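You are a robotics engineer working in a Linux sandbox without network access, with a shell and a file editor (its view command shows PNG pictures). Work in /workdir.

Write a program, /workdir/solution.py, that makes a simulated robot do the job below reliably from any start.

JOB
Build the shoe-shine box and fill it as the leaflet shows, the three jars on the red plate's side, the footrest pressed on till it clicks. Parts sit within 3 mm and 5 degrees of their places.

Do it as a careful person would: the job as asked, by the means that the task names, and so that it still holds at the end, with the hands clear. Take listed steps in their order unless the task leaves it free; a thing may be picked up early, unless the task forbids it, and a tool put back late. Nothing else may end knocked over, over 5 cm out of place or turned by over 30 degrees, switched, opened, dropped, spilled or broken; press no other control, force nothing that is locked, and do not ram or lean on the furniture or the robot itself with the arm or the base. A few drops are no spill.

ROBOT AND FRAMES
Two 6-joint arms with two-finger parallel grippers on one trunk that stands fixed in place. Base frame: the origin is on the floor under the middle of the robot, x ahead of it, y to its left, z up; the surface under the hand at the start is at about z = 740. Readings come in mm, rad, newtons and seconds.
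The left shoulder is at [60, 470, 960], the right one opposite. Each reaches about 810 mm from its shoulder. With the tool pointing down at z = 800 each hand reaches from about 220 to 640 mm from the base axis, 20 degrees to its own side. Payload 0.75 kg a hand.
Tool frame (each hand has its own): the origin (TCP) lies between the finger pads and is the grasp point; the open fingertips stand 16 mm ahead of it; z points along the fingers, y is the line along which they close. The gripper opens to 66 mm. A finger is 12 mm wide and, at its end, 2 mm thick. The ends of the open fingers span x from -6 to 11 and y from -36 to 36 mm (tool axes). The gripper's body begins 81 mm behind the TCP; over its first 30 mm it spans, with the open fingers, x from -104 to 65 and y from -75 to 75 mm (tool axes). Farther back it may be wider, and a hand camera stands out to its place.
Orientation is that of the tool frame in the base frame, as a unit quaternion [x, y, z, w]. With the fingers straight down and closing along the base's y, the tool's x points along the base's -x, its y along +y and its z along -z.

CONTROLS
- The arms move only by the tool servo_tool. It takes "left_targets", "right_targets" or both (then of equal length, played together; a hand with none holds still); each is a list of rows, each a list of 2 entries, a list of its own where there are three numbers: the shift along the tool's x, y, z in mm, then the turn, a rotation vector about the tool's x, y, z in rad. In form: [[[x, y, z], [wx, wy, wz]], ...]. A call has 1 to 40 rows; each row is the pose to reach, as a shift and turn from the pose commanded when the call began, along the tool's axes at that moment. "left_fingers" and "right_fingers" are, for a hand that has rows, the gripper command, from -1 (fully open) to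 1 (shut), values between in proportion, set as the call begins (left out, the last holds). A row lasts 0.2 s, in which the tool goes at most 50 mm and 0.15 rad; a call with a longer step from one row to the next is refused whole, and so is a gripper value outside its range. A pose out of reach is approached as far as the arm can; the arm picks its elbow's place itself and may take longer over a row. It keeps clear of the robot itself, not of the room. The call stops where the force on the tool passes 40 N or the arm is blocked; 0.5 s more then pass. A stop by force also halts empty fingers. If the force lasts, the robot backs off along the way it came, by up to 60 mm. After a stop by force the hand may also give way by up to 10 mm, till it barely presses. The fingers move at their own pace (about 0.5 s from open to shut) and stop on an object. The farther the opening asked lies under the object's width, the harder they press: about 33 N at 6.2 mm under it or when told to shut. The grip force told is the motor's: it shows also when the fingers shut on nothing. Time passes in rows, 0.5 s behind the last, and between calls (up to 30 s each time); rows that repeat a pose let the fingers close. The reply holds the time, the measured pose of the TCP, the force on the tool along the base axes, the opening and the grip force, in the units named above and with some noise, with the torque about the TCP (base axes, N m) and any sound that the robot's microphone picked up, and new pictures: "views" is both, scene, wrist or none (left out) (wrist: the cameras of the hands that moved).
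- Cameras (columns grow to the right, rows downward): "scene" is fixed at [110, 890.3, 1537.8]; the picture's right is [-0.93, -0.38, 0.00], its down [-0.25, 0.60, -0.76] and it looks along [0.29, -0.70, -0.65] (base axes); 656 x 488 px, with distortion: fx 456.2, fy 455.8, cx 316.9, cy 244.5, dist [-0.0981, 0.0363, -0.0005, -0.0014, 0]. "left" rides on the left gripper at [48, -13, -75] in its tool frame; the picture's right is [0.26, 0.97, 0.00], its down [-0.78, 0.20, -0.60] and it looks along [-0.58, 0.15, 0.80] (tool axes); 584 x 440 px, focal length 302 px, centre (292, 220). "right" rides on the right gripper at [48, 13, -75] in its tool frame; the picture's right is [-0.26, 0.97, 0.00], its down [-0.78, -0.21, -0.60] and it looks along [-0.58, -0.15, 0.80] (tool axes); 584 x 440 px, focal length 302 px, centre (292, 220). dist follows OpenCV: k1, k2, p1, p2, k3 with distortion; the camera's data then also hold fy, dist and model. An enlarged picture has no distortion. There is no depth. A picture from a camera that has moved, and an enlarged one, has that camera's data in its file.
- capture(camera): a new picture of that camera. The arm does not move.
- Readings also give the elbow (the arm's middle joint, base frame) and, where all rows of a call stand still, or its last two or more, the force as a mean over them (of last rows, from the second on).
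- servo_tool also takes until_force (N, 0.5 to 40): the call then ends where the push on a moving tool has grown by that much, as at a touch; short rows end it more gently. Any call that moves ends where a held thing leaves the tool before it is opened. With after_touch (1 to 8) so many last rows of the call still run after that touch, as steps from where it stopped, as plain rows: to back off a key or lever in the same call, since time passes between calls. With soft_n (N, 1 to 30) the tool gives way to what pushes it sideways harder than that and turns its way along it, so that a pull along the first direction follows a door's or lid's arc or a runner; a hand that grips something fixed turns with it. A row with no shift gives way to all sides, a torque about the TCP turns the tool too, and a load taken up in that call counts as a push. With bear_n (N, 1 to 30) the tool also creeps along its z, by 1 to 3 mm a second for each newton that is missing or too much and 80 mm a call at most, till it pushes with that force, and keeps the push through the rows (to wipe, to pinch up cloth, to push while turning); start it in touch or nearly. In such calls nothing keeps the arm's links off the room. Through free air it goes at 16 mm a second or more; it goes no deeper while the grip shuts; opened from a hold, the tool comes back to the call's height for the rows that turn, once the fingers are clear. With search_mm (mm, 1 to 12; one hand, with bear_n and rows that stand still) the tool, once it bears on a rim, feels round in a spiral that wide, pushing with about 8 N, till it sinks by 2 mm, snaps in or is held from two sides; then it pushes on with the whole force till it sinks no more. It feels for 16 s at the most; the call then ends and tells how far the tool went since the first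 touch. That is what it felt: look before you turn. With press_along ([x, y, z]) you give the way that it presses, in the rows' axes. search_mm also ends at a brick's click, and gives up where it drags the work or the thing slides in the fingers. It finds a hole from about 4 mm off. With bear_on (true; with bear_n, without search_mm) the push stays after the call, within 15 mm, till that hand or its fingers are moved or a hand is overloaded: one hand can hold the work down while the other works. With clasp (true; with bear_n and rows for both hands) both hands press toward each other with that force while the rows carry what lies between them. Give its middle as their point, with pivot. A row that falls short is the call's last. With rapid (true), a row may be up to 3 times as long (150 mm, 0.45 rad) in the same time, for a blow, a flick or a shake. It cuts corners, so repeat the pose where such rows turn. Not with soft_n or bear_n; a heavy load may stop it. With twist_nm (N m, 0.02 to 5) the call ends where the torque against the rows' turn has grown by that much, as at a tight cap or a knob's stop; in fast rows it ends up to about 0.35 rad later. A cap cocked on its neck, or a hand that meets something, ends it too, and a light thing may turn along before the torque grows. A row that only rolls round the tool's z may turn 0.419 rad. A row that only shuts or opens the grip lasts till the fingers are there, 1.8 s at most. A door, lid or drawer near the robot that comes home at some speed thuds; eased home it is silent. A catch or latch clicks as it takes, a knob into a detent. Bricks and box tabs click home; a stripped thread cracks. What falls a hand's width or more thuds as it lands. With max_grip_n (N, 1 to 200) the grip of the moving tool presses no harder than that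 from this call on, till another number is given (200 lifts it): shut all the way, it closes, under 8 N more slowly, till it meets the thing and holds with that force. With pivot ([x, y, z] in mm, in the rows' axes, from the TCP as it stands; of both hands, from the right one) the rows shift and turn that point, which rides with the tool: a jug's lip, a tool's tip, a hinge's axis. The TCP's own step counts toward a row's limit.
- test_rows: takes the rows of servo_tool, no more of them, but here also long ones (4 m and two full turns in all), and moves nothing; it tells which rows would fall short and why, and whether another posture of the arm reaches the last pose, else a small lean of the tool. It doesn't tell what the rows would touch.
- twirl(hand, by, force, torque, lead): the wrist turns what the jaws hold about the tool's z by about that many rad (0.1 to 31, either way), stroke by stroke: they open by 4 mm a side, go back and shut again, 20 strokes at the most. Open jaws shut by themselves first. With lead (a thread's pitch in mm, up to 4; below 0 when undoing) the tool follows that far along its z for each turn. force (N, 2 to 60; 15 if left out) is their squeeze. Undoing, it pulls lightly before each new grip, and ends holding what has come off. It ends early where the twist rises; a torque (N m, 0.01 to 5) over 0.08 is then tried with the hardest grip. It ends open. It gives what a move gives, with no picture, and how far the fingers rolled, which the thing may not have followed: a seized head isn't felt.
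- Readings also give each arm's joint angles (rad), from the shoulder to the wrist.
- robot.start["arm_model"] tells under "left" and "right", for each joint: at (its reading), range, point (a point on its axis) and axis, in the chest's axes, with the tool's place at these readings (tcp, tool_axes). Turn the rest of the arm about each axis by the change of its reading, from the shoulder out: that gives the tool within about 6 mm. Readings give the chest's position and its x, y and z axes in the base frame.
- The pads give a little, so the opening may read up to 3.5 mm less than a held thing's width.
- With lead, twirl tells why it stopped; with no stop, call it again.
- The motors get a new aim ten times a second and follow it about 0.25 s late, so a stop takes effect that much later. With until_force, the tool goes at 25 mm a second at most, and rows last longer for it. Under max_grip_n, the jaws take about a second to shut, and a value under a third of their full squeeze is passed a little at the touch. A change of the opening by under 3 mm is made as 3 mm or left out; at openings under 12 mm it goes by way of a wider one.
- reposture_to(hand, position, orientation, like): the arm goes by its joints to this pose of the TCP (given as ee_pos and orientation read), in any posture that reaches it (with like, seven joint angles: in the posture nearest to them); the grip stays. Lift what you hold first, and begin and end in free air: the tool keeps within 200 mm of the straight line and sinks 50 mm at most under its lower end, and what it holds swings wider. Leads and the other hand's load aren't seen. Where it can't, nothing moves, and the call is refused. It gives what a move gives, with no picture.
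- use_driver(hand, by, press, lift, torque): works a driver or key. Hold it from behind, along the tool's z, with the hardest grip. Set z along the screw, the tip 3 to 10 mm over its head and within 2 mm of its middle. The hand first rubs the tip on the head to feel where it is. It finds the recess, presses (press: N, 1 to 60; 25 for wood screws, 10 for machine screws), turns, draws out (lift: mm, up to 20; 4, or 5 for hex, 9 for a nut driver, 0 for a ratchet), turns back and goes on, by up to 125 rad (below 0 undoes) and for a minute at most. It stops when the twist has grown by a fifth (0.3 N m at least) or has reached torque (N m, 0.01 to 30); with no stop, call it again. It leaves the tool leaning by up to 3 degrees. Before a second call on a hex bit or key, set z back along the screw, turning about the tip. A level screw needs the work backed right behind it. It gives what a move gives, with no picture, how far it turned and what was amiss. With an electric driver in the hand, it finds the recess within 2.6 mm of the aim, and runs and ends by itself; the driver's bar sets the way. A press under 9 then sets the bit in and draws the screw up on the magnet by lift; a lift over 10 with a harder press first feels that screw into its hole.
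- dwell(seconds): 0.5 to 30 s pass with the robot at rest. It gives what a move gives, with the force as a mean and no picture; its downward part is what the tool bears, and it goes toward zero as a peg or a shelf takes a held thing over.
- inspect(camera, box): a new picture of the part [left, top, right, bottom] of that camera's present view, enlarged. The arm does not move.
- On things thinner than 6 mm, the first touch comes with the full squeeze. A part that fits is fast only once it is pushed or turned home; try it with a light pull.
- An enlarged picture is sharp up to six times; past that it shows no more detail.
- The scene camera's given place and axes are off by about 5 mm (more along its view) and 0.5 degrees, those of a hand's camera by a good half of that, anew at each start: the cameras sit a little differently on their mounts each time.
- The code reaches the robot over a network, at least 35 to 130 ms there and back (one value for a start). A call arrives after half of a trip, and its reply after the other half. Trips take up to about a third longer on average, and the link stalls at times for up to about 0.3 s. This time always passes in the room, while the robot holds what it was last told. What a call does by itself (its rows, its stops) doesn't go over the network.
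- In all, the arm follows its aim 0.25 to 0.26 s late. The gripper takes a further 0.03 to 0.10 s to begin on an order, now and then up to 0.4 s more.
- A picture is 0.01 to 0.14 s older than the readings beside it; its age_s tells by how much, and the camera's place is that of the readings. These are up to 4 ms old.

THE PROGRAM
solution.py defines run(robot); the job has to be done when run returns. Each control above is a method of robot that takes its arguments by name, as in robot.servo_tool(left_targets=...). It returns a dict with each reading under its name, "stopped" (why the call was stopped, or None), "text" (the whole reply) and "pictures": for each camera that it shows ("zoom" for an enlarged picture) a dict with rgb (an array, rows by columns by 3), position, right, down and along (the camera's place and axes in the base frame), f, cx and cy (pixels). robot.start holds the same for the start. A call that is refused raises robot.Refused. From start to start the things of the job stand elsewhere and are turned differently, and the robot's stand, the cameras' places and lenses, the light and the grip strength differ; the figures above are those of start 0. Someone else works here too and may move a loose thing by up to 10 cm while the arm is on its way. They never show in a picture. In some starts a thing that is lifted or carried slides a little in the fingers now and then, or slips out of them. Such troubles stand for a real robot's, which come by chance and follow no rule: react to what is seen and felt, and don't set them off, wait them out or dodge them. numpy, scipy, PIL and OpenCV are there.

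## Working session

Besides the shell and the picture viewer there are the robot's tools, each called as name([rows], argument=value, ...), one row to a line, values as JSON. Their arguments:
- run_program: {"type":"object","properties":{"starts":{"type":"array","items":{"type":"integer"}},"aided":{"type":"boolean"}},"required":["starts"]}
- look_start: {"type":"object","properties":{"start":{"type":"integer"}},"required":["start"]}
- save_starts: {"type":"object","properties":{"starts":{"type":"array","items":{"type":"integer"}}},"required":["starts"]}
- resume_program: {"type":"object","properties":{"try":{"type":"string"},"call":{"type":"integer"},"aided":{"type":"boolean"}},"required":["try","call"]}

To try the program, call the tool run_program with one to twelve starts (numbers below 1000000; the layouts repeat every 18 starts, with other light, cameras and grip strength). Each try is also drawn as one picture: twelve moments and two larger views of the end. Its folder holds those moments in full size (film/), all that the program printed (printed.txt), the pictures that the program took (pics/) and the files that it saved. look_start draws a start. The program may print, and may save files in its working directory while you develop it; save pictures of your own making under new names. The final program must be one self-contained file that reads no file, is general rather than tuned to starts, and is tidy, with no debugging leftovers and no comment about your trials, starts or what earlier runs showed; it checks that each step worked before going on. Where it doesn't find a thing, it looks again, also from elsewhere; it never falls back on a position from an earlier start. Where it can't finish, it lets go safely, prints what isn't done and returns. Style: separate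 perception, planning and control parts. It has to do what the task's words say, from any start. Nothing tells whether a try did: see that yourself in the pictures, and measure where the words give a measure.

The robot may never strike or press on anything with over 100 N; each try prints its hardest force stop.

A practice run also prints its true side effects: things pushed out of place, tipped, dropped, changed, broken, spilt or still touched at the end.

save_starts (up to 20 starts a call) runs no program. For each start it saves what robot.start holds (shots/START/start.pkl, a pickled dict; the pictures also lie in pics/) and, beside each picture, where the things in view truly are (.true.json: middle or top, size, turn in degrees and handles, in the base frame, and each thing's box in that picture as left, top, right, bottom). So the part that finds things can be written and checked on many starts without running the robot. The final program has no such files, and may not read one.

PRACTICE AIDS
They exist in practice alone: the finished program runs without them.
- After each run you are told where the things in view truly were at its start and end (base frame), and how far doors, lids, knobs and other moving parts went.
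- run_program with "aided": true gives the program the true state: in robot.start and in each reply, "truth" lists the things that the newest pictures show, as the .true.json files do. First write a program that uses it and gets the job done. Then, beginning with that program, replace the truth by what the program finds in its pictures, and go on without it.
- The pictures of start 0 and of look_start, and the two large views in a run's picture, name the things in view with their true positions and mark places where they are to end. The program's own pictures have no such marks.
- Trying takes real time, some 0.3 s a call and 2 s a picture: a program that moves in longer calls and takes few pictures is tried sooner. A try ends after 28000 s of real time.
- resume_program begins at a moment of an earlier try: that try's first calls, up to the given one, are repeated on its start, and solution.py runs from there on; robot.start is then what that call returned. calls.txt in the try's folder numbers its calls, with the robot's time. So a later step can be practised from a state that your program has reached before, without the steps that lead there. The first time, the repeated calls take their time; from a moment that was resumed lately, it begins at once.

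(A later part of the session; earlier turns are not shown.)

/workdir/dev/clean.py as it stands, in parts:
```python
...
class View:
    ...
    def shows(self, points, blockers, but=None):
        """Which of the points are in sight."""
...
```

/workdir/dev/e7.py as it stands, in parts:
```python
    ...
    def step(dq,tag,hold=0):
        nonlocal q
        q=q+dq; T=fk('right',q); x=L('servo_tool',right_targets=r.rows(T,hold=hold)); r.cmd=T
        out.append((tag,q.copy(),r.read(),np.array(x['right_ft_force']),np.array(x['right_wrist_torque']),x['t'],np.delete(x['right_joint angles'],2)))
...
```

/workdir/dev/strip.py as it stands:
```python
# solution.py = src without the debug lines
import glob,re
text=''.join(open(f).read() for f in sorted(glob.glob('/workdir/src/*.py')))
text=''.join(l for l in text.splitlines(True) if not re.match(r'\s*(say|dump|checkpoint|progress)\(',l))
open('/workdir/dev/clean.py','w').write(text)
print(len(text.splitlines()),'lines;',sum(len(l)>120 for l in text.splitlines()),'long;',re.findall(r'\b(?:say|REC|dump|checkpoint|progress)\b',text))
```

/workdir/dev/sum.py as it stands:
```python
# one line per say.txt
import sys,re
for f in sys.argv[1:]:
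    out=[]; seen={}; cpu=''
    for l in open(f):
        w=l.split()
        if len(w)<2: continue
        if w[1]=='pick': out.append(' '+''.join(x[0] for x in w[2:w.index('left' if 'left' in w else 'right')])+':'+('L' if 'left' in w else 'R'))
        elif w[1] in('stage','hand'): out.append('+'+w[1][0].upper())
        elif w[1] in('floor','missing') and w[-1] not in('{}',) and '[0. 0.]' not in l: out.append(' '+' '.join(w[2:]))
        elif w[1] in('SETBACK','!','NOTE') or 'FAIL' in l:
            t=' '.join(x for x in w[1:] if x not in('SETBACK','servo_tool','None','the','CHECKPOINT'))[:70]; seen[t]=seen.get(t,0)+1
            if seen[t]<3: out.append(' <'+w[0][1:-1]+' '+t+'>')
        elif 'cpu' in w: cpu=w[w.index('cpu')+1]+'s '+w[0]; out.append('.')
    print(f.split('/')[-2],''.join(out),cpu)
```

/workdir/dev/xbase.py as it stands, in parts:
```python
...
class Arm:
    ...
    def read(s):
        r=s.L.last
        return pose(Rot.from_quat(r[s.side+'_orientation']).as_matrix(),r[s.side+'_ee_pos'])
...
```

```bash
cd /workdir; cat /tmp/out_2 | tail -20; python3 dev/sum.py /tmp/mock_2/say.txt | tail -30; head -30 src/a_geometry.py
```

```text
mock_2  cp:R. cp:R. cp:R+S cp:L. cp:R+S cp:L. lp:L. lp:L+S lp:L. sp:L. sp:L+S sp:R. d:L. d:L. hb:L. r:L. r:L. bj:R. bj:R+S bj:L. wj:R. b:R+S b:L. b:R+S b:L. c:R. f:R <839 footrest does not sit right> 191s [807]
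import contextlib
import functools
import itertools

import cv2
import numpy as np
from scipy.sparse.csgraph import dijkstra
from scipy.spatial import ConvexHull, KDTree
from scipy.spatial.transform import Rotation

# ======================================================================================
# Geometry
# ======================================================================================

RAD = np.pi / 180
UP = np.array([0.0, 0.0, 1.0])


def vec(*values):
    return np.array(values, float)


def norm(v, axis=None):
    return np.linalg.norm(v, axis=axis)


def unit(v):
    v = np.asarray(v, float)
    return v / (np.linalg.norm(v, axis=-1, keepdims=True) + 1e-12)
```

```bash
cd /workdir; tail -30 /tmp/mock_2/say.txt | cut -c1-220; ls /tmp/out_* ; for i in /tmp/mock_*; do python3 dev/sum.py $i/say.txt | tail -1 | cut -c1-20,140-400; done; ps aux | grep -i mock | head
```

```text
[680] CHECKPOINT white jar[-0.   0.1  0.   0.   0.   0. ] cpu 143 t=951
[680] pick brush right [ 1.24  0.   73.    0.    3.14  0.  ]
[692] stage
[706] pick brush left [ 1.24  0.   73.    0.    3.14  0.  ]
[718] place
[728] stand 0 [-0.09 -0.    1.45] tilt 3.5
[731] left True 0.1 mm 0.0 deg
[731] CHECKPOINT brush[-0.1  0.   0.   0.   0.   0. ] cpu 163 t=1028
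[731] pick bottle right [ 0.    0.   93.   -2.64 -0.71 -1.09]
[743] stage
[758] pick bottle left [ -1.9  -1.9 107.    2.9   1.2   0. ]
[770] place
[780] stand 0 [-0.04  0.01  1.53] tilt 0.1
[783] left True 0.0 mm 0.0 deg
[783] CHECKPOINT bottle[-0.  0.  0.  0.  0.  0.] cpu 181 t=1110
[783] pick can right [ -6.32   3.65 102.09   0.61   2.29  -0.25]
[794] place
[804] stand 0 [0.   0.01 1.52] tilt 0.1
[807] left True 0.0 mm 0.0 deg
[807] CHECKPOINT can[0. 0. 0. 0. 0. 0.] cpu 191 t=1151
[807] final [('corne', '0.0/0.0'), ('corne', '0.0/0.0'), ('corne', '0.1/0.0'), ('corne', '0.1/0.0'), ('long ', '0.0/0.0'), ('long ', '0.4/0.0'), ('short', '0.0/0.0'), ('short', '0.0/0.0'), ('divid', '0.0/0.0'), ('divid',
[807] pick footrest right [ 6.82  0.   20.49 -0.   -2.36 -0.  ]
[819] place
[829]    hover 0 [ 0. -0.  0.  0. -0.  0.] aside [0. 0. 0. 0.] lean [-0.  0. -0.  0.]
[830]    at [-0.   0.1  2.5 -0.   0.1  2.5]
[831] footrest [-0.   0.1  2.5 -0.   0.1  2.5] [0. 0. 0.] hand [ -9.6   0.1  19.3  -0.  135.   -0. ]
[832] push 10 [0. 0. 0.] [46.39 39.98]
[839] left True 38.2 mm 6.9 deg
[839] SETBACK the footrest does not sit right
[839] CHECKPOINT CRASH RuntimeError('the footrest does not sit right') t=1199
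/tmp/out_0
/tmp/out_1
/tmp/out_10
/tmp/out_11
/tmp/out_12
/tmp/out_13
/tmp/out_14
/tmp/out_15
/tmp/out_16
/tmp/out_17
/tmp/out_2
/tmp/out_3
/tmp/out_4
/tmp/out_5
/tmp/out_6
/tmp/out_7
/tmp/out_8
/tmp/out_9
mock_0  cp:R. cp:R. 26]
mock_1  cp:R. cp:R+S:L. wj:R. b:R+S b:L. b:L. c:R. f:R. 236s [871]
mock_10  cp:R. cp:L.e rail> 85s [574]
mock_11  cp:R. cp:R+ b:R+S b:L. c:R. f:R+S f:L. 247s [842]
mock_12  move [-34.6y to take rail> 126s [561]
mock_13  cp:R. cp:R.S b:L. b:R+S b:L. c:R. f:R <825 footrest does not sit right> 323s [793]
mock_14  move [-21.6wj:R. <693 NOTE aside can> bj:R. b:R+S b:L. b:R+S b:L. c:R. f:R. 324s [894]
mock_15  cp:R. cp:R.:R. f:R. 168s [752]
mock_16  move [-34.6:R. b:R+S b:L. c:R. b:R+S b:L. f:R <844 footrest does not sit right> 411s [812]
mock_17  cp:R. cp:R.b:L. c:R. f:R <769 footrest does not sit right> 152s [737]
mock_2  cp:R. cp:R. S b:L. b:R+S b:L. c:R. f:R <839 footrest does not sit right> 191s [807]
mock_3  cp:R. cp:R. b:R+S b:L. c:R. f:R 255s [775]
mock_4  move [-21.65:R. wj:R. b:R+S b:L. b:R. c:R. f:R <843 footrest does not sit right> 316s [811]
mock_5  cp:R. cp:L. R. f:L. 234s [767]
mock_6  cp:R. cp:R. :L. c:L. f:R <774 footrest does not sit right> 194s [742]
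mock_7  cp:R. cp:R. :R. f:R. 166s [755]
mock_8  cp:R. cp:R. R. f:R <754 footrest does not sit right> 129s [722]
mock_9  cp:R. cp:R. b:R+S b:L. c:R. f:R. 214s [797]
mock_r  bj:R. bj:R. 
agent    18978  0.0  0.0   4320  2800 ?        S    17:59   0:00 grep -i mock
```

```bash
cd /workdir; diff runs/clean039.py dev/clean.py; cat dev/dry.sh
```

```text
1770a1771
>     `blocked` lists the tool's poses that a hand was stopped from reaching.
1775c1776,1780
<         self.rng, self.whim, self.daring = np.random.default_rng(0), 0.0, 0.0
---
>         self.rng, self.whim, self.daring, self.blocked = np.random.default_rng(0), 0.0, 0.0, []
> 
>     def reluctance(self, poses):
>         """What it costs to try again for some of the tool's poses, if a hand was stopped from about these."""
>         return sum(10.0 * (np.abs(poses - T) < (0.1, 0.1, 0.1, 10)).all((-2, -1)) for T in self.blocked)
2147c2152,2154
<         stops = {arm: picking_costs(arm, self.body, self.grasps, space, self.planner.daring) for arm in self.rig.arms}
---
>         reluctance = self.planner.reluctance(self.body.world() @ self.turns[:, None] @ [g.T for g in self.grasps])
>         stops = {arm: picking_costs(arm, self.body, self.grasps, space, self.planner.daring) + reluctance
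>                  for arm in self.rig.arms}
2653d2659
<         return pictures
2774a2781
>             self.planner.blocked += [goal] * (not unhindered)
#!/bin/bash
# dry.sh [args]: runs solution.py against the kinematic mock
cd /workdir; cat ${SOL:-solution.py} dev/mock.py > /tmp/dry$$.py; OMP_NUM_THREADS=1 OPENBLAS_NUM_THREADS=1 python3 /tmp/dry$$.py "$@"; mv /tmp/dry$$.py /tmp/dry.py
```

```bash
cd /workdir; ls; ls runs | tail -8; head -5 src/a_geometry.py; grep -n "def run" -A40 src/m_job.py | head -80
```

```text
__pycache__
dev
pics
runs
shots
solution.py
src
src_v1
start0
039_start145
039_start146
clean039.py
scenes
sol026.py
sol034.py
sol036.py
sol039.py
import contextlib
import functools
import itertools

import cv2
177:def run(robot):
178-    builder = Builder(robot)
179-    try:
180-        builder.prepare()
181-        builder.build()
182-    except Exception as trouble:
183-        print(f"Stopped: {trouble}.")
184-    builder.finish()
```

```bash
cd /workdir
python3 - <<'E'
p='src/a_geometry.py'
s=open(p).read()
doc='''"""Builds the shoe-shine box and fills it as its leaflet shows.

Perception fits models of the parts to the cameras' pictures, planning chooses grasps and ways for the
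two arms, and control moves them and checks each step. Lengths are in mm, angles in rad.
"""
'''
if not s.startswith('"""'):
    open(p,'w').write(doc+s)
E
python3 dev/strip.py && cp dev/clean.py solution.py && head -12 solution.py && python3 -c "
import ast,sys
s=open('solution.py').read(); ast.parse(s); print(len(s.splitlines()))
import solution; print(solution.run)"; python3 -m pyflakes solution.py 2>&1 | head; grep -n "open(\|truth\|pickle\|say(" solution.py | head; grep -n "^# [A-Z]" solution.py
```

```text
3320 lines; 0 long; []
"""Builds the shoe-shine box and fills it as its leaflet shows.

Perception fits models of the parts to the cameras' pictures, planning chooses grasps and ways for the
two arms, and control moves them and checks each step. Lengths are in mm, angles in rad.
"""
import contextlib
import functools
import itertools

import cv2
import numpy as np
from scipy.sparse.csgraph import dijkstra
3320
<function run at 0x7ff6d3ca39c0>
python3.13: No module named pyflakes
17:# Geometry
355:# The robot's build
506:# The kit
692:# Perception: what is known, and how well
784:# Perception: pictures, colours and edges
1131:# Perception: finding things
1487:# Planning: where things belong, and how they can be held
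1717:# Planning: room, routes and viewpoints
1951:# Planning: by which hands and grasps a thing gets to its goal
2329:# Control: the arms
2544:# Control: going and looking
2749:# Control: taking, carrying and leaving things
3030:# Control: fitting a part
3151:# The job
```

run_program(starts=[147,148,149,150,151,153,154,156,157,159,160,161])

```text
start 147: the program ran to its end; ended at 2040 s after 1052 calls; force stops 0; side effects: none; picture: runs/040_start147/film.png
truly, at the start (base frame, mm): box floor middle [459.0, 93.0, 750.0], turned -93.0 degrees; long green panel middle [534.0, 482.0, 769.0], turned -5.0 degrees; short green panel middle [526.0, 403.0, 769.0], turned -5.0 degrees; slotted divider middle [519.0, 323.0, 769.0], turned -5.0 degrees; brown rail middle [291.0, 248.0, 746.0], turned 7.0 degrees; long green panel middle [530.0, 443.0, 769.0], turned -5.0 degrees; short green panel middle [523.0, 363.0, 769.0], turned -5.0 degrees; slotted divider middle [516.0, 283.0, 769.0], turned -5.0 degrees; brown rail middle [279.0, -32.0, 746.0], turned -3.0 degrees; handle board middle [537.0, 522.0, 813.0], turned -5.0 degrees; corner post middle [528.0, -214.0, 775.0], turned 62.0 degrees; corner post middle [732.0, -292.0, 775.0], turned -57.0 degrees; corner post middle [396.0, -400.0, 775.0], turned -3.0 degrees; corner post middle [664.0, -217.0, 775.0], turned -39.0 degrees; black cream jar middle [482.0, -393.0, 771.0], turned 9.0 degrees; brown cream jar middle [530.0, -135.0, 771.0], turned 136.0 degrees
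truly, at the end (base frame, mm): box floor middle [459.0, 94.0, 750.0], turned -93.0 degrees; long green panel middle [538.0, 89.0, 783.0], turned 87.0 degrees; short green panel middle [467.0, 218.0, 783.0], turned 177.0 degrees; slotted divider middle [462.0, 133.0, 783.0], turned 177.0 degrees; brown rail middle [467.0, 218.0, 812.0], turned -93.0 degrees; long green panel middle [382.0, 97.0, 783.0], turned -93.0 degrees; short green panel middle [454.0, -32.0, 783.0], turned -3.0 degrees; slotted divider middle [458.0, 53.0, 783.0], turned -3.0 degrees; brown rail middle [454.0, -31.0, 812.0], turned -93.0 degrees; handle board middle [460.0, 93.0, 827.0], turned 87.0 degrees; corner post middle [531.0, -36.0, 783.0], turned 87.0 degrees; corner post middle [544.0, 214.0, 783.0], turned 177.0 degrees; corner post middle [376.0, -27.0, 783.0], turned -3.0 degrees; corner post middle [389.0, 222.0, 783.0], turned -93.0 degrees; black cream jar middle [425.0, 175.0, 791.0], turned -174.0 degrees; brown cream jar middle [421.0, 95.0, 791.0], turned -167.0 degrees
The box is built and filled.

start 148: the program ran to its end; ended at 2082 s after 1123 calls; force stops 0; side effects: none; picture: runs/040_start148/film.png
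truly, at the start (base frame, mm): box floor middle [494.0, -16.0, 750.0], turned -80.0 degrees; long green panel middle [533.0, 394.0, 769.0], turned -11.0 degrees; short green panel middle [519.0, 315.0, 769.0], turned -11.0 degrees; slotted divider middle [504.0, 237.0, 769.0], turned -11.0 degrees; brown rail middle [316.0, 98.0, 746.0], turned 16.0 degrees; long green panel middle [526.0, 355.0, 769.0], turned -11.0 degrees; short green panel middle [511.0, 276.0, 769.0], turned -11.0 degrees; slotted divider middle [497.0, 197.0, 769.0], turned -11.0 degrees; brown rail middle [323.0, -128.0, 746.0], turned 6.0 degrees; handle board middle [541.0, 433.0, 813.0], turned -11.0 degrees; corner post middle [487.0, -337.0, 775.0], turned 109.0 degrees; corner post middle [409.0, -490.0, 775.0], turned 145.0 degrees; corner post middle [455.0, -261.0, 775.0], turned -2.0 degrees; corner post middle [635.0, -515.0, 775.0], turned -22.0 degrees; black cream jar middle [512.0, -399.0, 771.0], turned -89.0 degrees; brown cream jar middle [516.0, -261.0, 771.0], turned 107.0 degrees
truly, at the end (base frame, mm): box floor middle [472.0, -2.0, 750.0], turned -79.0 degrees; long green panel middle [550.0, 13.0, 783.0], turned 101.0 degrees; short green panel middle [496.0, -124.0, 783.0], turned 11.0 degrees; slotted divider middle [465.0, 38.0, 783.0], turned 11.0 degrees; brown rail middle [449.0, 121.0, 812.0], turned -79.0 degrees; long green panel middle [396.0, -17.0, 783.0], turned -79.0 degrees; short green panel middle [449.0, 122.0, 783.0], turned -169.0 degrees; slotted divider middle [480.0, -41.0, 783.0], turned -169.0 degrees; brown rail middle [497.0, -124.0, 812.0], turned 101.0 degrees; handle board middle [473.0, -1.0, 827.0], turned -79.0 degrees; corner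 post middle [420.0, -139.0, 783.0], turned 11.0 degrees; corner post middle [372.0, 106.0, 783.0], turned -79.0 degrees; black cream jar middle [418.0, 69.0, 791.0], turned 27.0 degrees; brown cream jar middle [435.0, -8.0, 791.0], turned -138.0 degrees; white cream jar middle [450.0, -86.0, 791.0], turned 63.0 degrees; blue cleaner bottle middle [496.0, 85.0, 811.0], turned -135.0 degrees
The box is built and filled.

start 149: the program ran to its end; ended at 3088 s after 1529 calls; force stops 0; side effects: wj dauber on the floor; picture: runs/040_start149/film.png
truly, at the start (base frame, mm): box floor middle [476.0, 136.0, 750.0], turned -88.0 degrees; long green panel middle [487.0, 530.0, 769.0], turned 0.0 degrees; short green panel middle [487.0, 450.0, 769.0], turned 0.0 degrees; slotted divider middle [487.0, 370.0, 769.0], turned 0.0 degrees; brown rail middle [308.0, 358.0, 746.0], turned -19.0 degrees; long green panel middle [487.0, 490.0, 769.0], turned 0.0 degrees; short green panel middle [487.0, 410.0, 769.0], turned 0.0 degrees; slotted divider middle [487.0, 330.0, 769.0], turned 0.0 degrees; brown rail middle [321.0, 97.0, 746.0], turned 9.0 degrees; handle board middle [486.0, 570.0, 813.0], turned 0.0 degrees; corner post middle [571.0, -307.0, 775.0], turned 168.0 degrees; corner post middle [451.0, -234.0, 775.0], turned -87.0 degrees; corner post middle [455.0, -66.0, 775.0], turned -47.0 degrees; corner post middle [590.0, -379.0, 775.0], turned -58.0 degrees; black cream jar middle [770.0, -304.0, 771.0], turned -119.0 degrees; brown cream jar middle [639.0, -145.0, 771.0], turned 168.0 degrees
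truly, at the end (base frame, mm): box floor middle [476.0, 136.0, 750.0], turned -88.0 degrees; long green panel middle [554.0, 140.0, 783.0], turned 92.0 degrees; short green panel middle [470.0, 261.0, 783.0], turned -177.0 degrees; slotted divider middle [477.0, 96.0, 783.0], turned -177.0 degrees; brown rail middle [481.0, 11.0, 812.0], turned -87.0 degrees; long green panel middle [398.0, 133.0, 783.0], turned -88.0 degrees; short green panel middle [481.0, 11.0, 783.0], turned 3.0 degrees; slotted divider middle [474.0, 176.0, 783.0], turned 3.0 degrees; brown rail middle [470.0, 261.0, 812.0], turned -87.0 degrees; handle board middle [476.0, 136.0, 828.0], turned 92.0 degrees; corner post middle [559.0, 14.0, 783.0], turned 92.0 degrees; corner post middle [549.0, 265.0, 783.0], turned -179.0 degrees; corner post middle [393.0, 257.0, 783.0], turned -88.0 degrees; corner post middle [403.0, 8.0, 783.0], turned 3.0 degrees; black cream jar middle [434.0, 214.0, 791.0], turned -11.0 degrees; brown cream jar middle [436.0, 134.0, 791.0], turned 153.0 degrees
Stopped: there is no way to take the brush.
Not done: brush, footrest, the footrest's click.

start 150: the program ran to its end; ended at 1951 s after 987 calls; force stops 0; side effects: none; picture: runs/040_start150/film.png
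truly, at the start (base frame, mm): box floor middle [435.0, 77.0, 750.0], turned -92.0 degrees; long green panel middle [473.0, 464.0, 769.0], turned 0.0 degrees; short green panel middle [473.0, 384.0, 769.0], turned 0.0 degrees; slotted divider middle [473.0, 304.0, 769.0], turned 0.0 degrees; brown rail middle [280.0, 219.0, 746.0], turned 0.0 degrees; long green panel middle [473.0, 424.0, 769.0], turned 0.0 degrees; short green panel middle [473.0, 344.0, 769.0], turned 0.0 degrees; slotted divider middle [473.0, 264.0, 769.0], turned 0.0 degrees; brown rail middle [277.0, -38.0, 746.0], turned -2.0 degrees; handle board middle [473.0, 504.0, 813.0], turned 0.0 degrees; corner post middle [661.0, -184.0, 775.0], turned -59.0 degrees; corner post middle [498.0, -420.0, 775.0], turned 52.0 degrees; corner post middle [601.0, -315.0, 775.0], turned 68.0 degrees; corner post middle [444.0, -417.0, 775.0], turned -58.0 degrees; black cream jar middle [571.0, -178.0, 771.0], turned 80.0 degrees; brown cream jar middle [479.0, -177.0, 771.0], turned 42.0 degrees
truly, at the end (base frame, mm): box floor middle [435.0, 77.0, 750.0], turned -92.0 degrees; long green panel middle [513.0, 74.0, 783.0], turned 89.0 degrees; short green panel middle [431.0, -49.0, 783.0], turned -1.0 degrees; slotted divider middle [433.0, 37.0, 783.0], turned 178.0 degrees; brown rail middle [432.0, -49.0, 812.0], turned -92.0 degrees; long green panel middle [357.0, 79.0, 783.0], turned -92.0 degrees; short green panel middle [438.0, 202.0, 783.0], turned 179.0 degrees; slotted divider middle [436.0, 117.0, 783.0], turned -2.0 degrees; brown rail middle [438.0, 201.0, 812.0], turned -92.0 degrees; handle board middle [435.0, 77.0, 827.0], turned 88.0 degrees; corner post middle [516.0,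 200.0, 783.0], turned 179.0 degrees; corner post middle [361.0, 204.0, 783.0], turned -92.0 degrees; corner post middle [353.0, -46.0, 783.0], turned -2.0 degrees; black cream jar middle [398.0, 157.0, 791.0], turned 49.0 degrees; brown cream jar middle [396.0, 77.0, 791.0], turned -46.0 degrees; white cream jar middle [393.0, -3.0, 791.0], turned 160.0 degrees
The box is built and filled.

start 151: the program ran to its end; ended at 1811 s after 975 calls; force stops 0; side effects: none; picture: runs/040_start151/film.png
truly, at the start (base frame, mm): box floor middle [438.0, -13.0, 750.0], turned -92.0 degrees; long green panel middle [402.0, 384.0, 769.0], turned 4.0 degrees; short green panel middle [408.0, 305.0, 769.0], turned 4.0 degrees; slotted divider middle [413.0, 225.0, 769.0], turned 4.0 degrees; brown rail middle [289.0, 130.0, 746.0], turned 1.0 degrees; long green panel middle [405.0, 345.0, 769.0], turned 4.0 degrees; short green panel middle [411.0, 265.0, 769.0], turned 4.0 degrees; slotted divider middle [416.0, 185.0, 769.0], turned 4.0 degrees; brown rail middle [298.0, -92.0, 746.0], turned 1.0 degrees; handle board middle [399.0, 424.0, 813.0], turned 4.0 degrees; corner post middle [581.0, -137.0, 775.0], turned -3.0 degrees; corner post middle [505.0, -209.0, 775.0], turned 68.0 degrees; corner post middle [736.0, -369.0, 775.0], turned -42.0 degrees; corner post middle [547.0, -366.0, 775.0], turned 136.0 degrees; black cream jar middle [475.0, -397.0, 771.0], turned -131.0 degrees; brown cream jar middle [478.0, -294.0, 771.0], turned 36.0 degrees
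truly, at the end (base frame, mm): box floor middle [438.0, -14.0, 750.0], turned -92.0 degrees; long green panel middle [359.0, -10.0, 783.0], turned -92.0 degrees; short green panel middle [443.0, 112.0, 783.0], turned 178.0 degrees; slotted divider middle [439.0, 27.0, 783.0], turned -2.0 degrees; brown rail middle [444.0, 111.0, 812.0], turned -93.0 degrees; long green panel middle [517.0, -17.0, 783.0], turned 88.0 degrees; short green panel middle [432.0, -138.0, 783.0], turned -2.0 degrees; slotted divider middle [436.0, -53.0, 783.0], turned -2.0 degrees; brown rail middle [433.0, -138.0, 812.0], turned 88.0 degrees; handle board middle [438.0, -13.0, 827.0], turned -92.0 degrees; corner post middle [365.0, 115.0, 783.0], turned -92.0 degrees; corner post middle [355.0, -135.0, 783.0], turned -2.0 degrees; corner post middle [522.0, 108.0, 783.0], turned 178.0 degrees; corner post middle [511.0, -142.0, 783.0], turned 87.0 degrees; black cream jar middle [402.0, 68.0, 791.0], turned -149.0 degrees; brown cream jar middle [400.0, -11.0, 791.0], turned 137.0 degrees
The box is built and filled.

start 153: the program ran to its end; ended at 1992 s after 1017 calls; force stops 0; side effects: none; picture: runs/040_start153/film.png
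truly, at the start (base frame, mm): box floor middle [457.0, 85.0, 750.0], turned -95.0 degrees; long green panel middle [444.0, 502.0, 769.0], turned 11.0 degrees; short green panel middle [460.0, 424.0, 769.0], turned 11.0 degrees; slotted divider middle [476.0, 345.0, 769.0], turned 11.0 degrees; brown rail middle [305.0, 263.0, 746.0], turned -2.0 degrees; long green panel middle [452.0, 463.0, 769.0], turned 11.0 degrees; short green panel middle [468.0, 385.0, 769.0], turned 11.0 degrees; slotted divider middle [484.0, 306.0, 769.0], turned 11.0 degrees; brown rail middle [301.0, 0.0, 746.0], turned -7.0 degrees; handle board middle [436.0, 542.0, 813.0], turned 11.0 degrees; corner post middle [660.0, -281.0, 775.0], turned 124.0 degrees; corner post middle [549.0, -221.0, 775.0], turned -11.0 degrees; corner post middle [574.0, -329.0, 775.0], turned -15.0 degrees; corner post middle [473.0, -339.0, 775.0], turned 177.0 degrees; black cream jar middle [365.0, -396.0, 771.0], turned 106.0 degrees; brown cream jar middle [470.0, -165.0, 771.0], turned 155.0 degrees
truly, at the end (base frame, mm): box floor middle [458.0, 85.0, 750.0], turned -95.0 degrees; long green panel middle [380.0, 92.0, 783.0], turned -95.0 degrees; short green panel middle [446.0, -40.0, 783.0], turned -5.0 degrees; slotted divider middle [454.0, 45.0, 783.0], turned -5.0 degrees; brown rail middle [447.0, -40.0, 812.0], turned -95.0 degrees; long green panel middle [536.0, 77.0, 783.0], turned 85.0 degrees; short green panel middle [470.0, 209.0, 783.0], turned 175.0 degrees; slotted divider middle [462.0, 125.0, 783.0], turned 175.0 degrees; brown rail middle [470.0, 209.0, 812.0], turned 85.0 degrees; handle board middle [458.0, 85.0, 827.0], turned -95.0 degrees; corner post middle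 [548.0, 202.0, 783.0], turned 175.0 degrees; corner post middle [392.0, 216.0, 783.0], turned -95.0 degrees; corner post middle [524.0, -47.0, 783.0], turned 85.0 degrees; corner post middle [369.0, -33.0, 783.0], turned -5.0 degrees; black cream jar middle [427.0, 168.0, 791.0], turned 35.0 degrees; brown cream jar middle [419.0, 89.0, 791.0], turned 75.0 degrees
The box is built and filled.

start 154: the program ran to its end; ended at 2249 s after 1157 calls; force stops 0; side effects: none; picture: runs/040_start154/film.png
truly, at the start (base frame, mm): box floor middle [501.0, -3.0, 750.0], turned -88.0 degrees; long green panel middle [435.0, 389.0, 769.0], turned -6.0 degrees; short green panel middle [427.0, 309.0, 769.0], turned -6.0 degrees; slotted divider middle [418.0, 230.0, 769.0], turned -6.0 degrees; brown rail middle [289.0, 135.0, 746.0], turned -169.0 degrees; long green panel middle [431.0, 349.0, 769.0], turned -6.0 degrees; short green panel middle [422.0, 269.0, 769.0], turned -6.0 degrees; slotted divider middle [414.0, 190.0, 769.0], turned -6.0 degrees; brown rail middle [274.0, -95.0, 746.0], turned -1.0 degrees; handle board middle [439.0, 429.0, 813.0], turned -6.0 degrees; corner post middle [732.0, -473.0, 775.0], turned 27.0 degrees; corner post middle [505.0, -206.0, 775.0], turned 84.0 degrees; corner post middle [350.0, -27.0, 775.0], turned 160.0 degrees; corner post middle [337.0, -139.0, 775.0], turned 103.0 degrees; black cream jar middle [553.0, -505.0, 771.0], turned 50.0 degrees; brown cream jar middle [517.0, -422.0, 771.0], turned 73.0 degrees
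truly, at the end (base frame, mm): box floor middle [464.0, -23.0, 750.0], turned -86.0 degrees; long green panel middle [542.0, -18.0, 783.0], turned 94.0 degrees; short green panel middle [455.0, 102.0, 783.0], turned -176.0 degrees; slotted divider middle [461.0, 16.0, 783.0], turned -176.0 degrees; brown rail middle [456.0, 101.0, 812.0], turned -86.0 degrees; long green panel middle [386.0, -28.0, 783.0], turned -86.0 degrees; short green panel middle [472.0, -148.0, 783.0], turned 4.0 degrees; slotted divider middle [467.0, -63.0, 783.0], turned -176.0 degrees; brown rail middle [473.0, -148.0, 812.0], turned 94.0 degrees; handle board middle [464.0, -24.0, 827.0], turned 94.0 degrees; corner post middle [534.0, 107.0, 783.0], turned -176.0 degrees; corner post middle [550.0, -143.0, 783.0], turned 94.0 degrees; corner post middle [378.0, 97.0, 783.0], turned -86.0 degrees; corner post middle [395.0, -153.0, 783.0], turned 3.0 degrees; black cream jar middle [422.0, 55.0, 791.0], turned -23.0 degrees; brown cream jar middle [424.0, -27.0, 791.0], turned 122.0 degrees
The box is built and filled.

start 156: the program ran to its end; ended at 2071 s after 1059 calls; force stops 0; side effects: none; picture: runs/040_start156/film.png
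truly, at the start (base frame, mm): box floor middle [484.0, 142.0, 750.0], turned 81.0 degrees; long green panel middle [438.0, 560.0, 769.0], turned 5.0 degrees; short green panel middle [445.0, 480.0, 769.0], turned 5.0 degrees; slotted divider middle [452.0, 401.0, 769.0], turned 5.0 degrees; brown rail middle [278.0, 281.0, 746.0], turned 2.0 degrees; long green panel middle [442.0, 520.0, 769.0], turned 5.0 degrees; short green panel middle [449.0, 440.0, 769.0], turned 5.0 degrees; slotted divider middle [456.0, 361.0, 769.0], turned 5.0 degrees; brown rail middle [272.0, 48.0, 746.0], turned -1.0 degrees; handle board middle [434.0, 600.0, 813.0], turned 5.0 degrees; corner post middle [488.0, -88.0, 754.0], turned 64.0 degrees; corner post middle [682.0, -104.0, 775.0], turned -47.0 degrees; corner post middle [534.0, -68.0, 775.0], turned 144.0 degrees; corner post middle [531.0, -331.0, 775.0], turned 99.0 degrees; black cream jar middle [413.0, -357.0, 771.0], turned 54.0 degrees; brown cream jar middle [597.0, -217.0, 771.0], turned 178.0 degrees
truly, at the end (base frame, mm): box floor middle [485.0, 142.0, 750.0], turned 81.0 degrees; long green panel middle [406.0, 154.0, 783.0], turned -99.0 degrees; short green panel middle [502.0, 266.0, 783.0], turned 171.0 degrees; slotted divider middle [478.0, 102.0, 783.0], turned 171.0 degrees; brown rail middle [465.0, 18.0, 812.0], turned -98.0 degrees; long green panel middle [562.0, 130.0, 783.0], turned 81.0 degrees; slotted divider middle [490.0, 181.0, 783.0], turned -9.0 degrees; brown rail middle [503.0, 265.0, 812.0], turned 82.0 degrees; handle board middle [484.0, 142.0, 827.0], turned 81.0 degrees; corner post middle [542.0, 7.0, 783.0], turned 81.0 degrees; corner post middle [580.0, 254.0, 783.0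], turned 172.0 degrees; corner post middle [425.0, 277.0, 783.0], turned -99.0 degrees; corner post middle [388.0, 30.0, 783.0], turned -9.0 degrees; black cream jar middle [509.0, 57.0, 791.0], turned 0.0 degrees; brown cream jar middle [523.0, 136.0, 791.0], turned 124.0 degrees; white cream jar middle [533.0, 215.0, 791.0], turned 163.0 degrees
The box is built and filled.

start 157: the program ran to its end; ended at 2145 s after 1086 calls; force stops 0; side effects: none; picture: runs/040_start157/film.png
truly, at the start (base frame, mm): box floor middle [455.0, 30.0, 750.0], turned -90.0 degrees; long green panel middle [449.0, 447.0, 769.0], turned -1.0 degrees; short green panel middle [448.0, 367.0, 769.0], turned -1.0 degrees; slotted divider middle [447.0, 287.0, 769.0], turned -1.0 degrees; brown rail middle [300.0, 201.0, 746.0], turned -16.0 degrees; long green panel middle [448.0, 407.0, 769.0], turned -1.0 degrees; short green panel middle [447.0, 327.0, 769.0], turned -1.0 degrees; slotted divider middle [447.0, 247.0, 769.0], turned -1.0 degrees; brown rail middle [297.0, -15.0, 746.0], turned 6.0 degrees; handle board middle [449.0, 487.0, 813.0], turned -1.0 degrees; corner post middle [451.0, -154.0, 754.0], turned 126.0 degrees; corner post middle [716.0, -309.0, 775.0], turned -90.0 degrees; corner post middle [582.0, -372.0, 775.0], turned -122.0 degrees; corner post middle [571.0, -474.0, 775.0], turned 66.0 degrees; black cream jar middle [484.0, -434.0, 771.0], turned 85.0 degrees; brown cream jar middle [568.0, -222.0, 771.0], turned -73.0 degrees
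truly, at the end (base frame, mm): box floor middle [455.0, 30.0, 750.0], turned -90.0 degrees; long green panel middle [534.0, 30.0, 783.0], turned 90.0 degrees; short green panel middle [455.0, -95.0, 783.0], turned 0.0 degrees; slotted divider middle [456.0, -10.0, 783.0], turned 180.0 degrees; brown rail middle [457.0, 155.0, 812.0], turned 90.0 degrees; long green panel middle [377.0, 30.0, 783.0], turned -90.0 degrees; short green panel middle [456.0, 155.0, 783.0], turned 180.0 degrees; slotted divider middle [456.0, 70.0, 783.0], turned 0.0 degrees; brown rail middle [456.0, -95.0, 812.0], turned -90.0 degrees; handle board middle [456.0, 30.0, 827.0], turned -90.0 degrees; corner post middle [534.0, 155.0, 783.0], turned 180.0 degrees; corner post middle [378.0, 155.0, 783.0], turned -90.0 degrees; corner post middle [377.0, -95.0, 783.0], turned 0.0 degrees; corner post middle [533.0, -96.0, 783.0], turned 90.0 degrees; black cream jar middle [418.0, 109.0, 791.0], turned 71.0 degrees; brown cream jar middle [417.0, 30.0, 791.0], turned -13.0 degrees
The box is built and filled.

start 159: the program ran to its end; ended at 1953 s after 1044 calls; force stops 0; side effects: none; picture: runs/040_start159/film.png
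truly, at the start (base frame, mm): box floor middle [446.0, -17.0, 750.0], turned -96.0 degrees; long green panel middle [469.0, 391.0, 769.0], turned 9.0 degrees; short green panel middle [481.0, 312.0, 769.0], turned 9.0 degrees; slotted divider middle [494.0, 233.0, 769.0], turned 9.0 degrees; brown rail middle [284.0, 113.0, 746.0], turned 1.0 degrees; long green panel middle [475.0, 352.0, 769.0], turned 9.0 degrees; short green panel middle [488.0, 273.0, 769.0], turned 9.0 degrees; slotted divider middle [500.0, 194.0, 769.0], turned 9.0 degrees; brown rail middle [285.0, -142.0, 746.0], turned -2.0 degrees; handle board middle [463.0, 431.0, 813.0], turned 9.0 degrees; corner post middle [537.0, -489.0, 775.0], turned 30.0 degrees; corner post middle [601.0, 37.0, 775.0], turned 122.0 degrees; corner post middle [601.0, -129.0, 775.0], turned 7.0 degrees; corner post middle [453.0, -493.0, 775.0], turned 23.0 degrees; black cream jar middle [672.0, -301.0, 771.0], turned 100.0 degrees; brown cream jar middle [614.0, -503.0, 771.0], turned -57.0 degrees
truly, at the end (base frame, mm): box floor middle [448.0, -18.0, 750.0], turned -96.0 degrees; long green panel middle [526.0, -26.0, 783.0], turned 84.0 degrees; short green panel middle [461.0, 107.0, 783.0], turned 174.0 degrees; slotted divider middle [452.0, 23.0, 783.0], turned -6.0 degrees; brown rail middle [462.0, 107.0, 812.0], turned -97.0 degrees; long green panel middle [370.0, -9.0, 783.0], turned -96.0 degrees; short green panel middle [434.0, -142.0, 783.0], turned -6.0 degrees; slotted divider middle [443.0, -57.0, 783.0], turned -6.0 degrees; brown rail middle [434.0, -142.0, 812.0], turned 83.0 degrees; handle board middle [447.0, -18.0, 827.0], turned -96.0 degrees; corner post middle [356.0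, -133.0, 783.0], turned -6.0 degrees; corner post middle [540.0, 98.0, 783.0], turned 174.0 degrees; corner post middle [512.0, -151.0, 783.0], turned 83.0 degrees; black cream jar middle [418.0, 65.0, 791.0], turned 140.0 degrees; brown cream jar middle [410.0, -15.0, 791.0], turned -108.0 degrees; white cream jar middle [400.0, -93.0, 791.0], turned -78.0 degrees
The box is built and filled.

start 160: the program ran to its end; ended at 2313 s after 1160 calls; force stops 0; side effects: none; picture: runs/040_start160/film.png
truly, at the start (base frame, mm): box floor middle [509.0, 70.0, 750.0], turned -93.0 degrees; long green panel middle [459.0, 484.0, 769.0], turned 0.0 degrees; short green panel middle [459.0, 404.0, 769.0], turned 0.0 degrees; slotted divider middle [459.0, 324.0, 769.0], turned 0.0 degrees; brown rail middle [292.0, 322.0, 746.0], turned -12.0 degrees; long green panel middle [459.0, 444.0, 769.0], turned 0.0 degrees; short green panel middle [459.0, 364.0, 769.0], turned 0.0 degrees; slotted divider middle [459.0, 284.0, 769.0], turned 0.0 degrees; brown rail middle [304.0, 110.0, 746.0], turned 18.0 degrees; handle board middle [459.0, 524.0, 813.0], turned 0.0 degrees; corner post middle [477.0, -163.0, 775.0], turned -164.0 degrees; corner post middle [486.0, -317.0, 754.0], turned -74.0 degrees; corner post middle [306.0, -29.0, 775.0], turned -10.0 degrees; corner post middle [501.0, -235.0, 775.0], turned 58.0 degrees; black cream jar middle [690.0, -137.0, 771.0], turned 23.0 degrees; brown cream jar middle [582.0, -216.0, 771.0], turned 89.0 degrees
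truly, at the end (base frame, mm): box floor middle [472.0, 94.0, 750.0], turned -92.0 degrees; long green panel middle [551.0, 91.0, 783.0], turned 88.0 degrees; short green panel middle [477.0, 219.0, 783.0], turned 178.0 degrees; slotted divider middle [474.0, 134.0, 783.0], turned 178.0 degrees; brown rail middle [478.0, 218.0, 812.0], turned -92.0 degrees; long green panel middle [395.0, 97.0, 783.0], turned -92.0 degrees; short green panel middle [467.0, -31.0, 783.0], turned -2.0 degrees; slotted divider middle [471.0, 54.0, 783.0], turned 178.0 degrees; brown rail middle [468.0, -30.0, 812.0], turned -92.0 degrees; handle board middle [472.0, 94.0, 827.0], turned 88.0 degrees; corner post middle [390.0, -28.0, 783.0], turned -2.0 degrees; corner post middle [556.0, 216.0, 783.0], turned 178.0 degrees; corner post middle [400.0, 221.0, 783.0], turned -92.0 degrees; corner post middle [546.0, -34.0, 783.0], turned 88.0 degrees; black cream jar middle [437.0, 176.0, 791.0], turned -97.0 degrees; brown cream jar middle [433.0, 96.0, 791.0], turned 147.0 degrees
The box is built and filled.

start 161: the program ran to its end; ended at 2042 s after 1083 calls; force stops 0; side effects: none; picture: runs/040_start161/film.png
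truly, at the start (base frame, mm): box floor middle [455.0, 80.0, 750.0], turned -90.0 degrees; long green panel middle [448.0, 487.0, 769.0], turned 3.0 degrees; short green panel middle [452.0, 407.0, 769.0], turned 3.0 degrees; slotted divider middle [456.0, 327.0, 769.0], turned 3.0 degrees; brown rail middle [289.0, 232.0, 746.0], turned -8.0 degrees; long green panel middle [450.0, 447.0, 769.0], turned 3.0 degrees; short green panel middle [454.0, 367.0, 769.0], turned 3.0 degrees; slotted divider middle [458.0, 287.0, 769.0], turned 3.0 degrees; brown rail middle [287.0, -29.0, 746.0], turned 0.0 degrees; handle board middle [446.0, 527.0, 813.0], turned 3.0 degrees; corner post middle [635.0, -155.0, 775.0], turned -103.0 degrees; corner post middle [565.0, -280.0, 775.0], turned 42.0 degrees; corner post middle [546.0, -356.0, 775.0], turned -65.0 degrees; corner post middle [574.0, -108.0, 775.0], turned -107.0 degrees; black cream jar middle [475.0, -326.0, 771.0], turned -27.0 degrees; brown cream jar middle [662.0, -69.0, 771.0], turned 178.0 degrees
truly, at the end (base frame, mm): box floor middle [455.0, 80.0, 750.0], turned -90.0 degrees; long green panel middle [377.0, 80.0, 783.0], turned -90.0 degrees; short green panel middle [456.0, 205.0, 783.0], turned 180.0 degrees; slotted divider middle [455.0, 120.0, 783.0], turned 180.0 degrees; brown rail middle [456.0, 204.0, 812.0], turned 90.0 degrees; long green panel middle [534.0, 80.0, 783.0], turned 90.0 degrees; short green panel middle [455.0, -45.0, 783.0], turned 0.0 degrees; slotted divider middle [455.0, 40.0, 783.0], turned 180.0 degrees; brown rail middle [455.0, -44.0, 812.0], turned -90.0 degrees; handle board middle [455.0, 81.0, 827.0], turned -90.0 degrees; corner post middle [533.0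, 205.0, 783.0], turned 180.0 degrees; corner post middle [533.0, -45.0, 783.0], turned 90.0 degrees; corner post middle [377.0, -45.0, 783.0], turned 0.0 degrees; corner post middle [377.0, 205.0, 783.0], turned -90.0 degrees; black cream jar middle [417.0, 159.0, 791.0], turned -72.0 degrees; brown cream jar middle [417.0, 80.0, 791.0], turned -166.0 degrees
The box is built and filled.
```

```bash
cd /workdir; cp solution.py runs/clean040.py; ls runs/040_start149 | head -20; ls runs/040_start149/film; ls runs/040_start149/pics | wc -l; cat runs/040_start149/printed.txt; cat dev/calls.py; tail -3 runs/040_start149/calls.txt | cut -c1-400
```

```text
calls.txt
film
film.png
pics
printed.txt
solution.py
00_0s.png
01_54s.png
02_178s.png
03_284s.png
04_469s.png
05_725s.png
06_1103s.png
07_1369s.png
08_1719s.png
09_2143s.png
10_2639s.png
11_3088s.png
1202
Stopped: there is no way to take the brush.
Not done: brush, footrest, the footrest's click.
import json,glob,sys,numpy as np
np.set_printoptions(suppress=True,precision=2,linewidth=200)
f=glob.glob('/workdir/runs/%03d_*t%s/log.jsonl'%(int(sys.argv[1]),sys.argv[2]))[0]
for l in open(f):
    x=json.loads(l); r=x['r']
    if int(sys.argv[3])<=x['n']<=int(sys.argv[4]):
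        s='left' if 'left_targets' in x['kw'] or 'left' in x['kw'].values() else 'right'
        if x['call'] in('capture','inspect'): print(x['n'],x['call'],s); continue
        print(x['n'],x['call'][:5],s[0],len(x['kw'].get(s+'_targets',[])),x['kw'].get(s+'_fingers',''),np.round(r[s+'_ee_pos'],1),np.delete(r[s+'_joint angles'],2),'gap',r[s+'_finger_gap'],'F',np.round(r[s+'_ft_force']),r.get('heard') or '',(r.get('stopped') or '')[:70])
1527 3067.8 s servo_tool
1528 3067.9 s capture
1529 3087.7 s servo_tool
```

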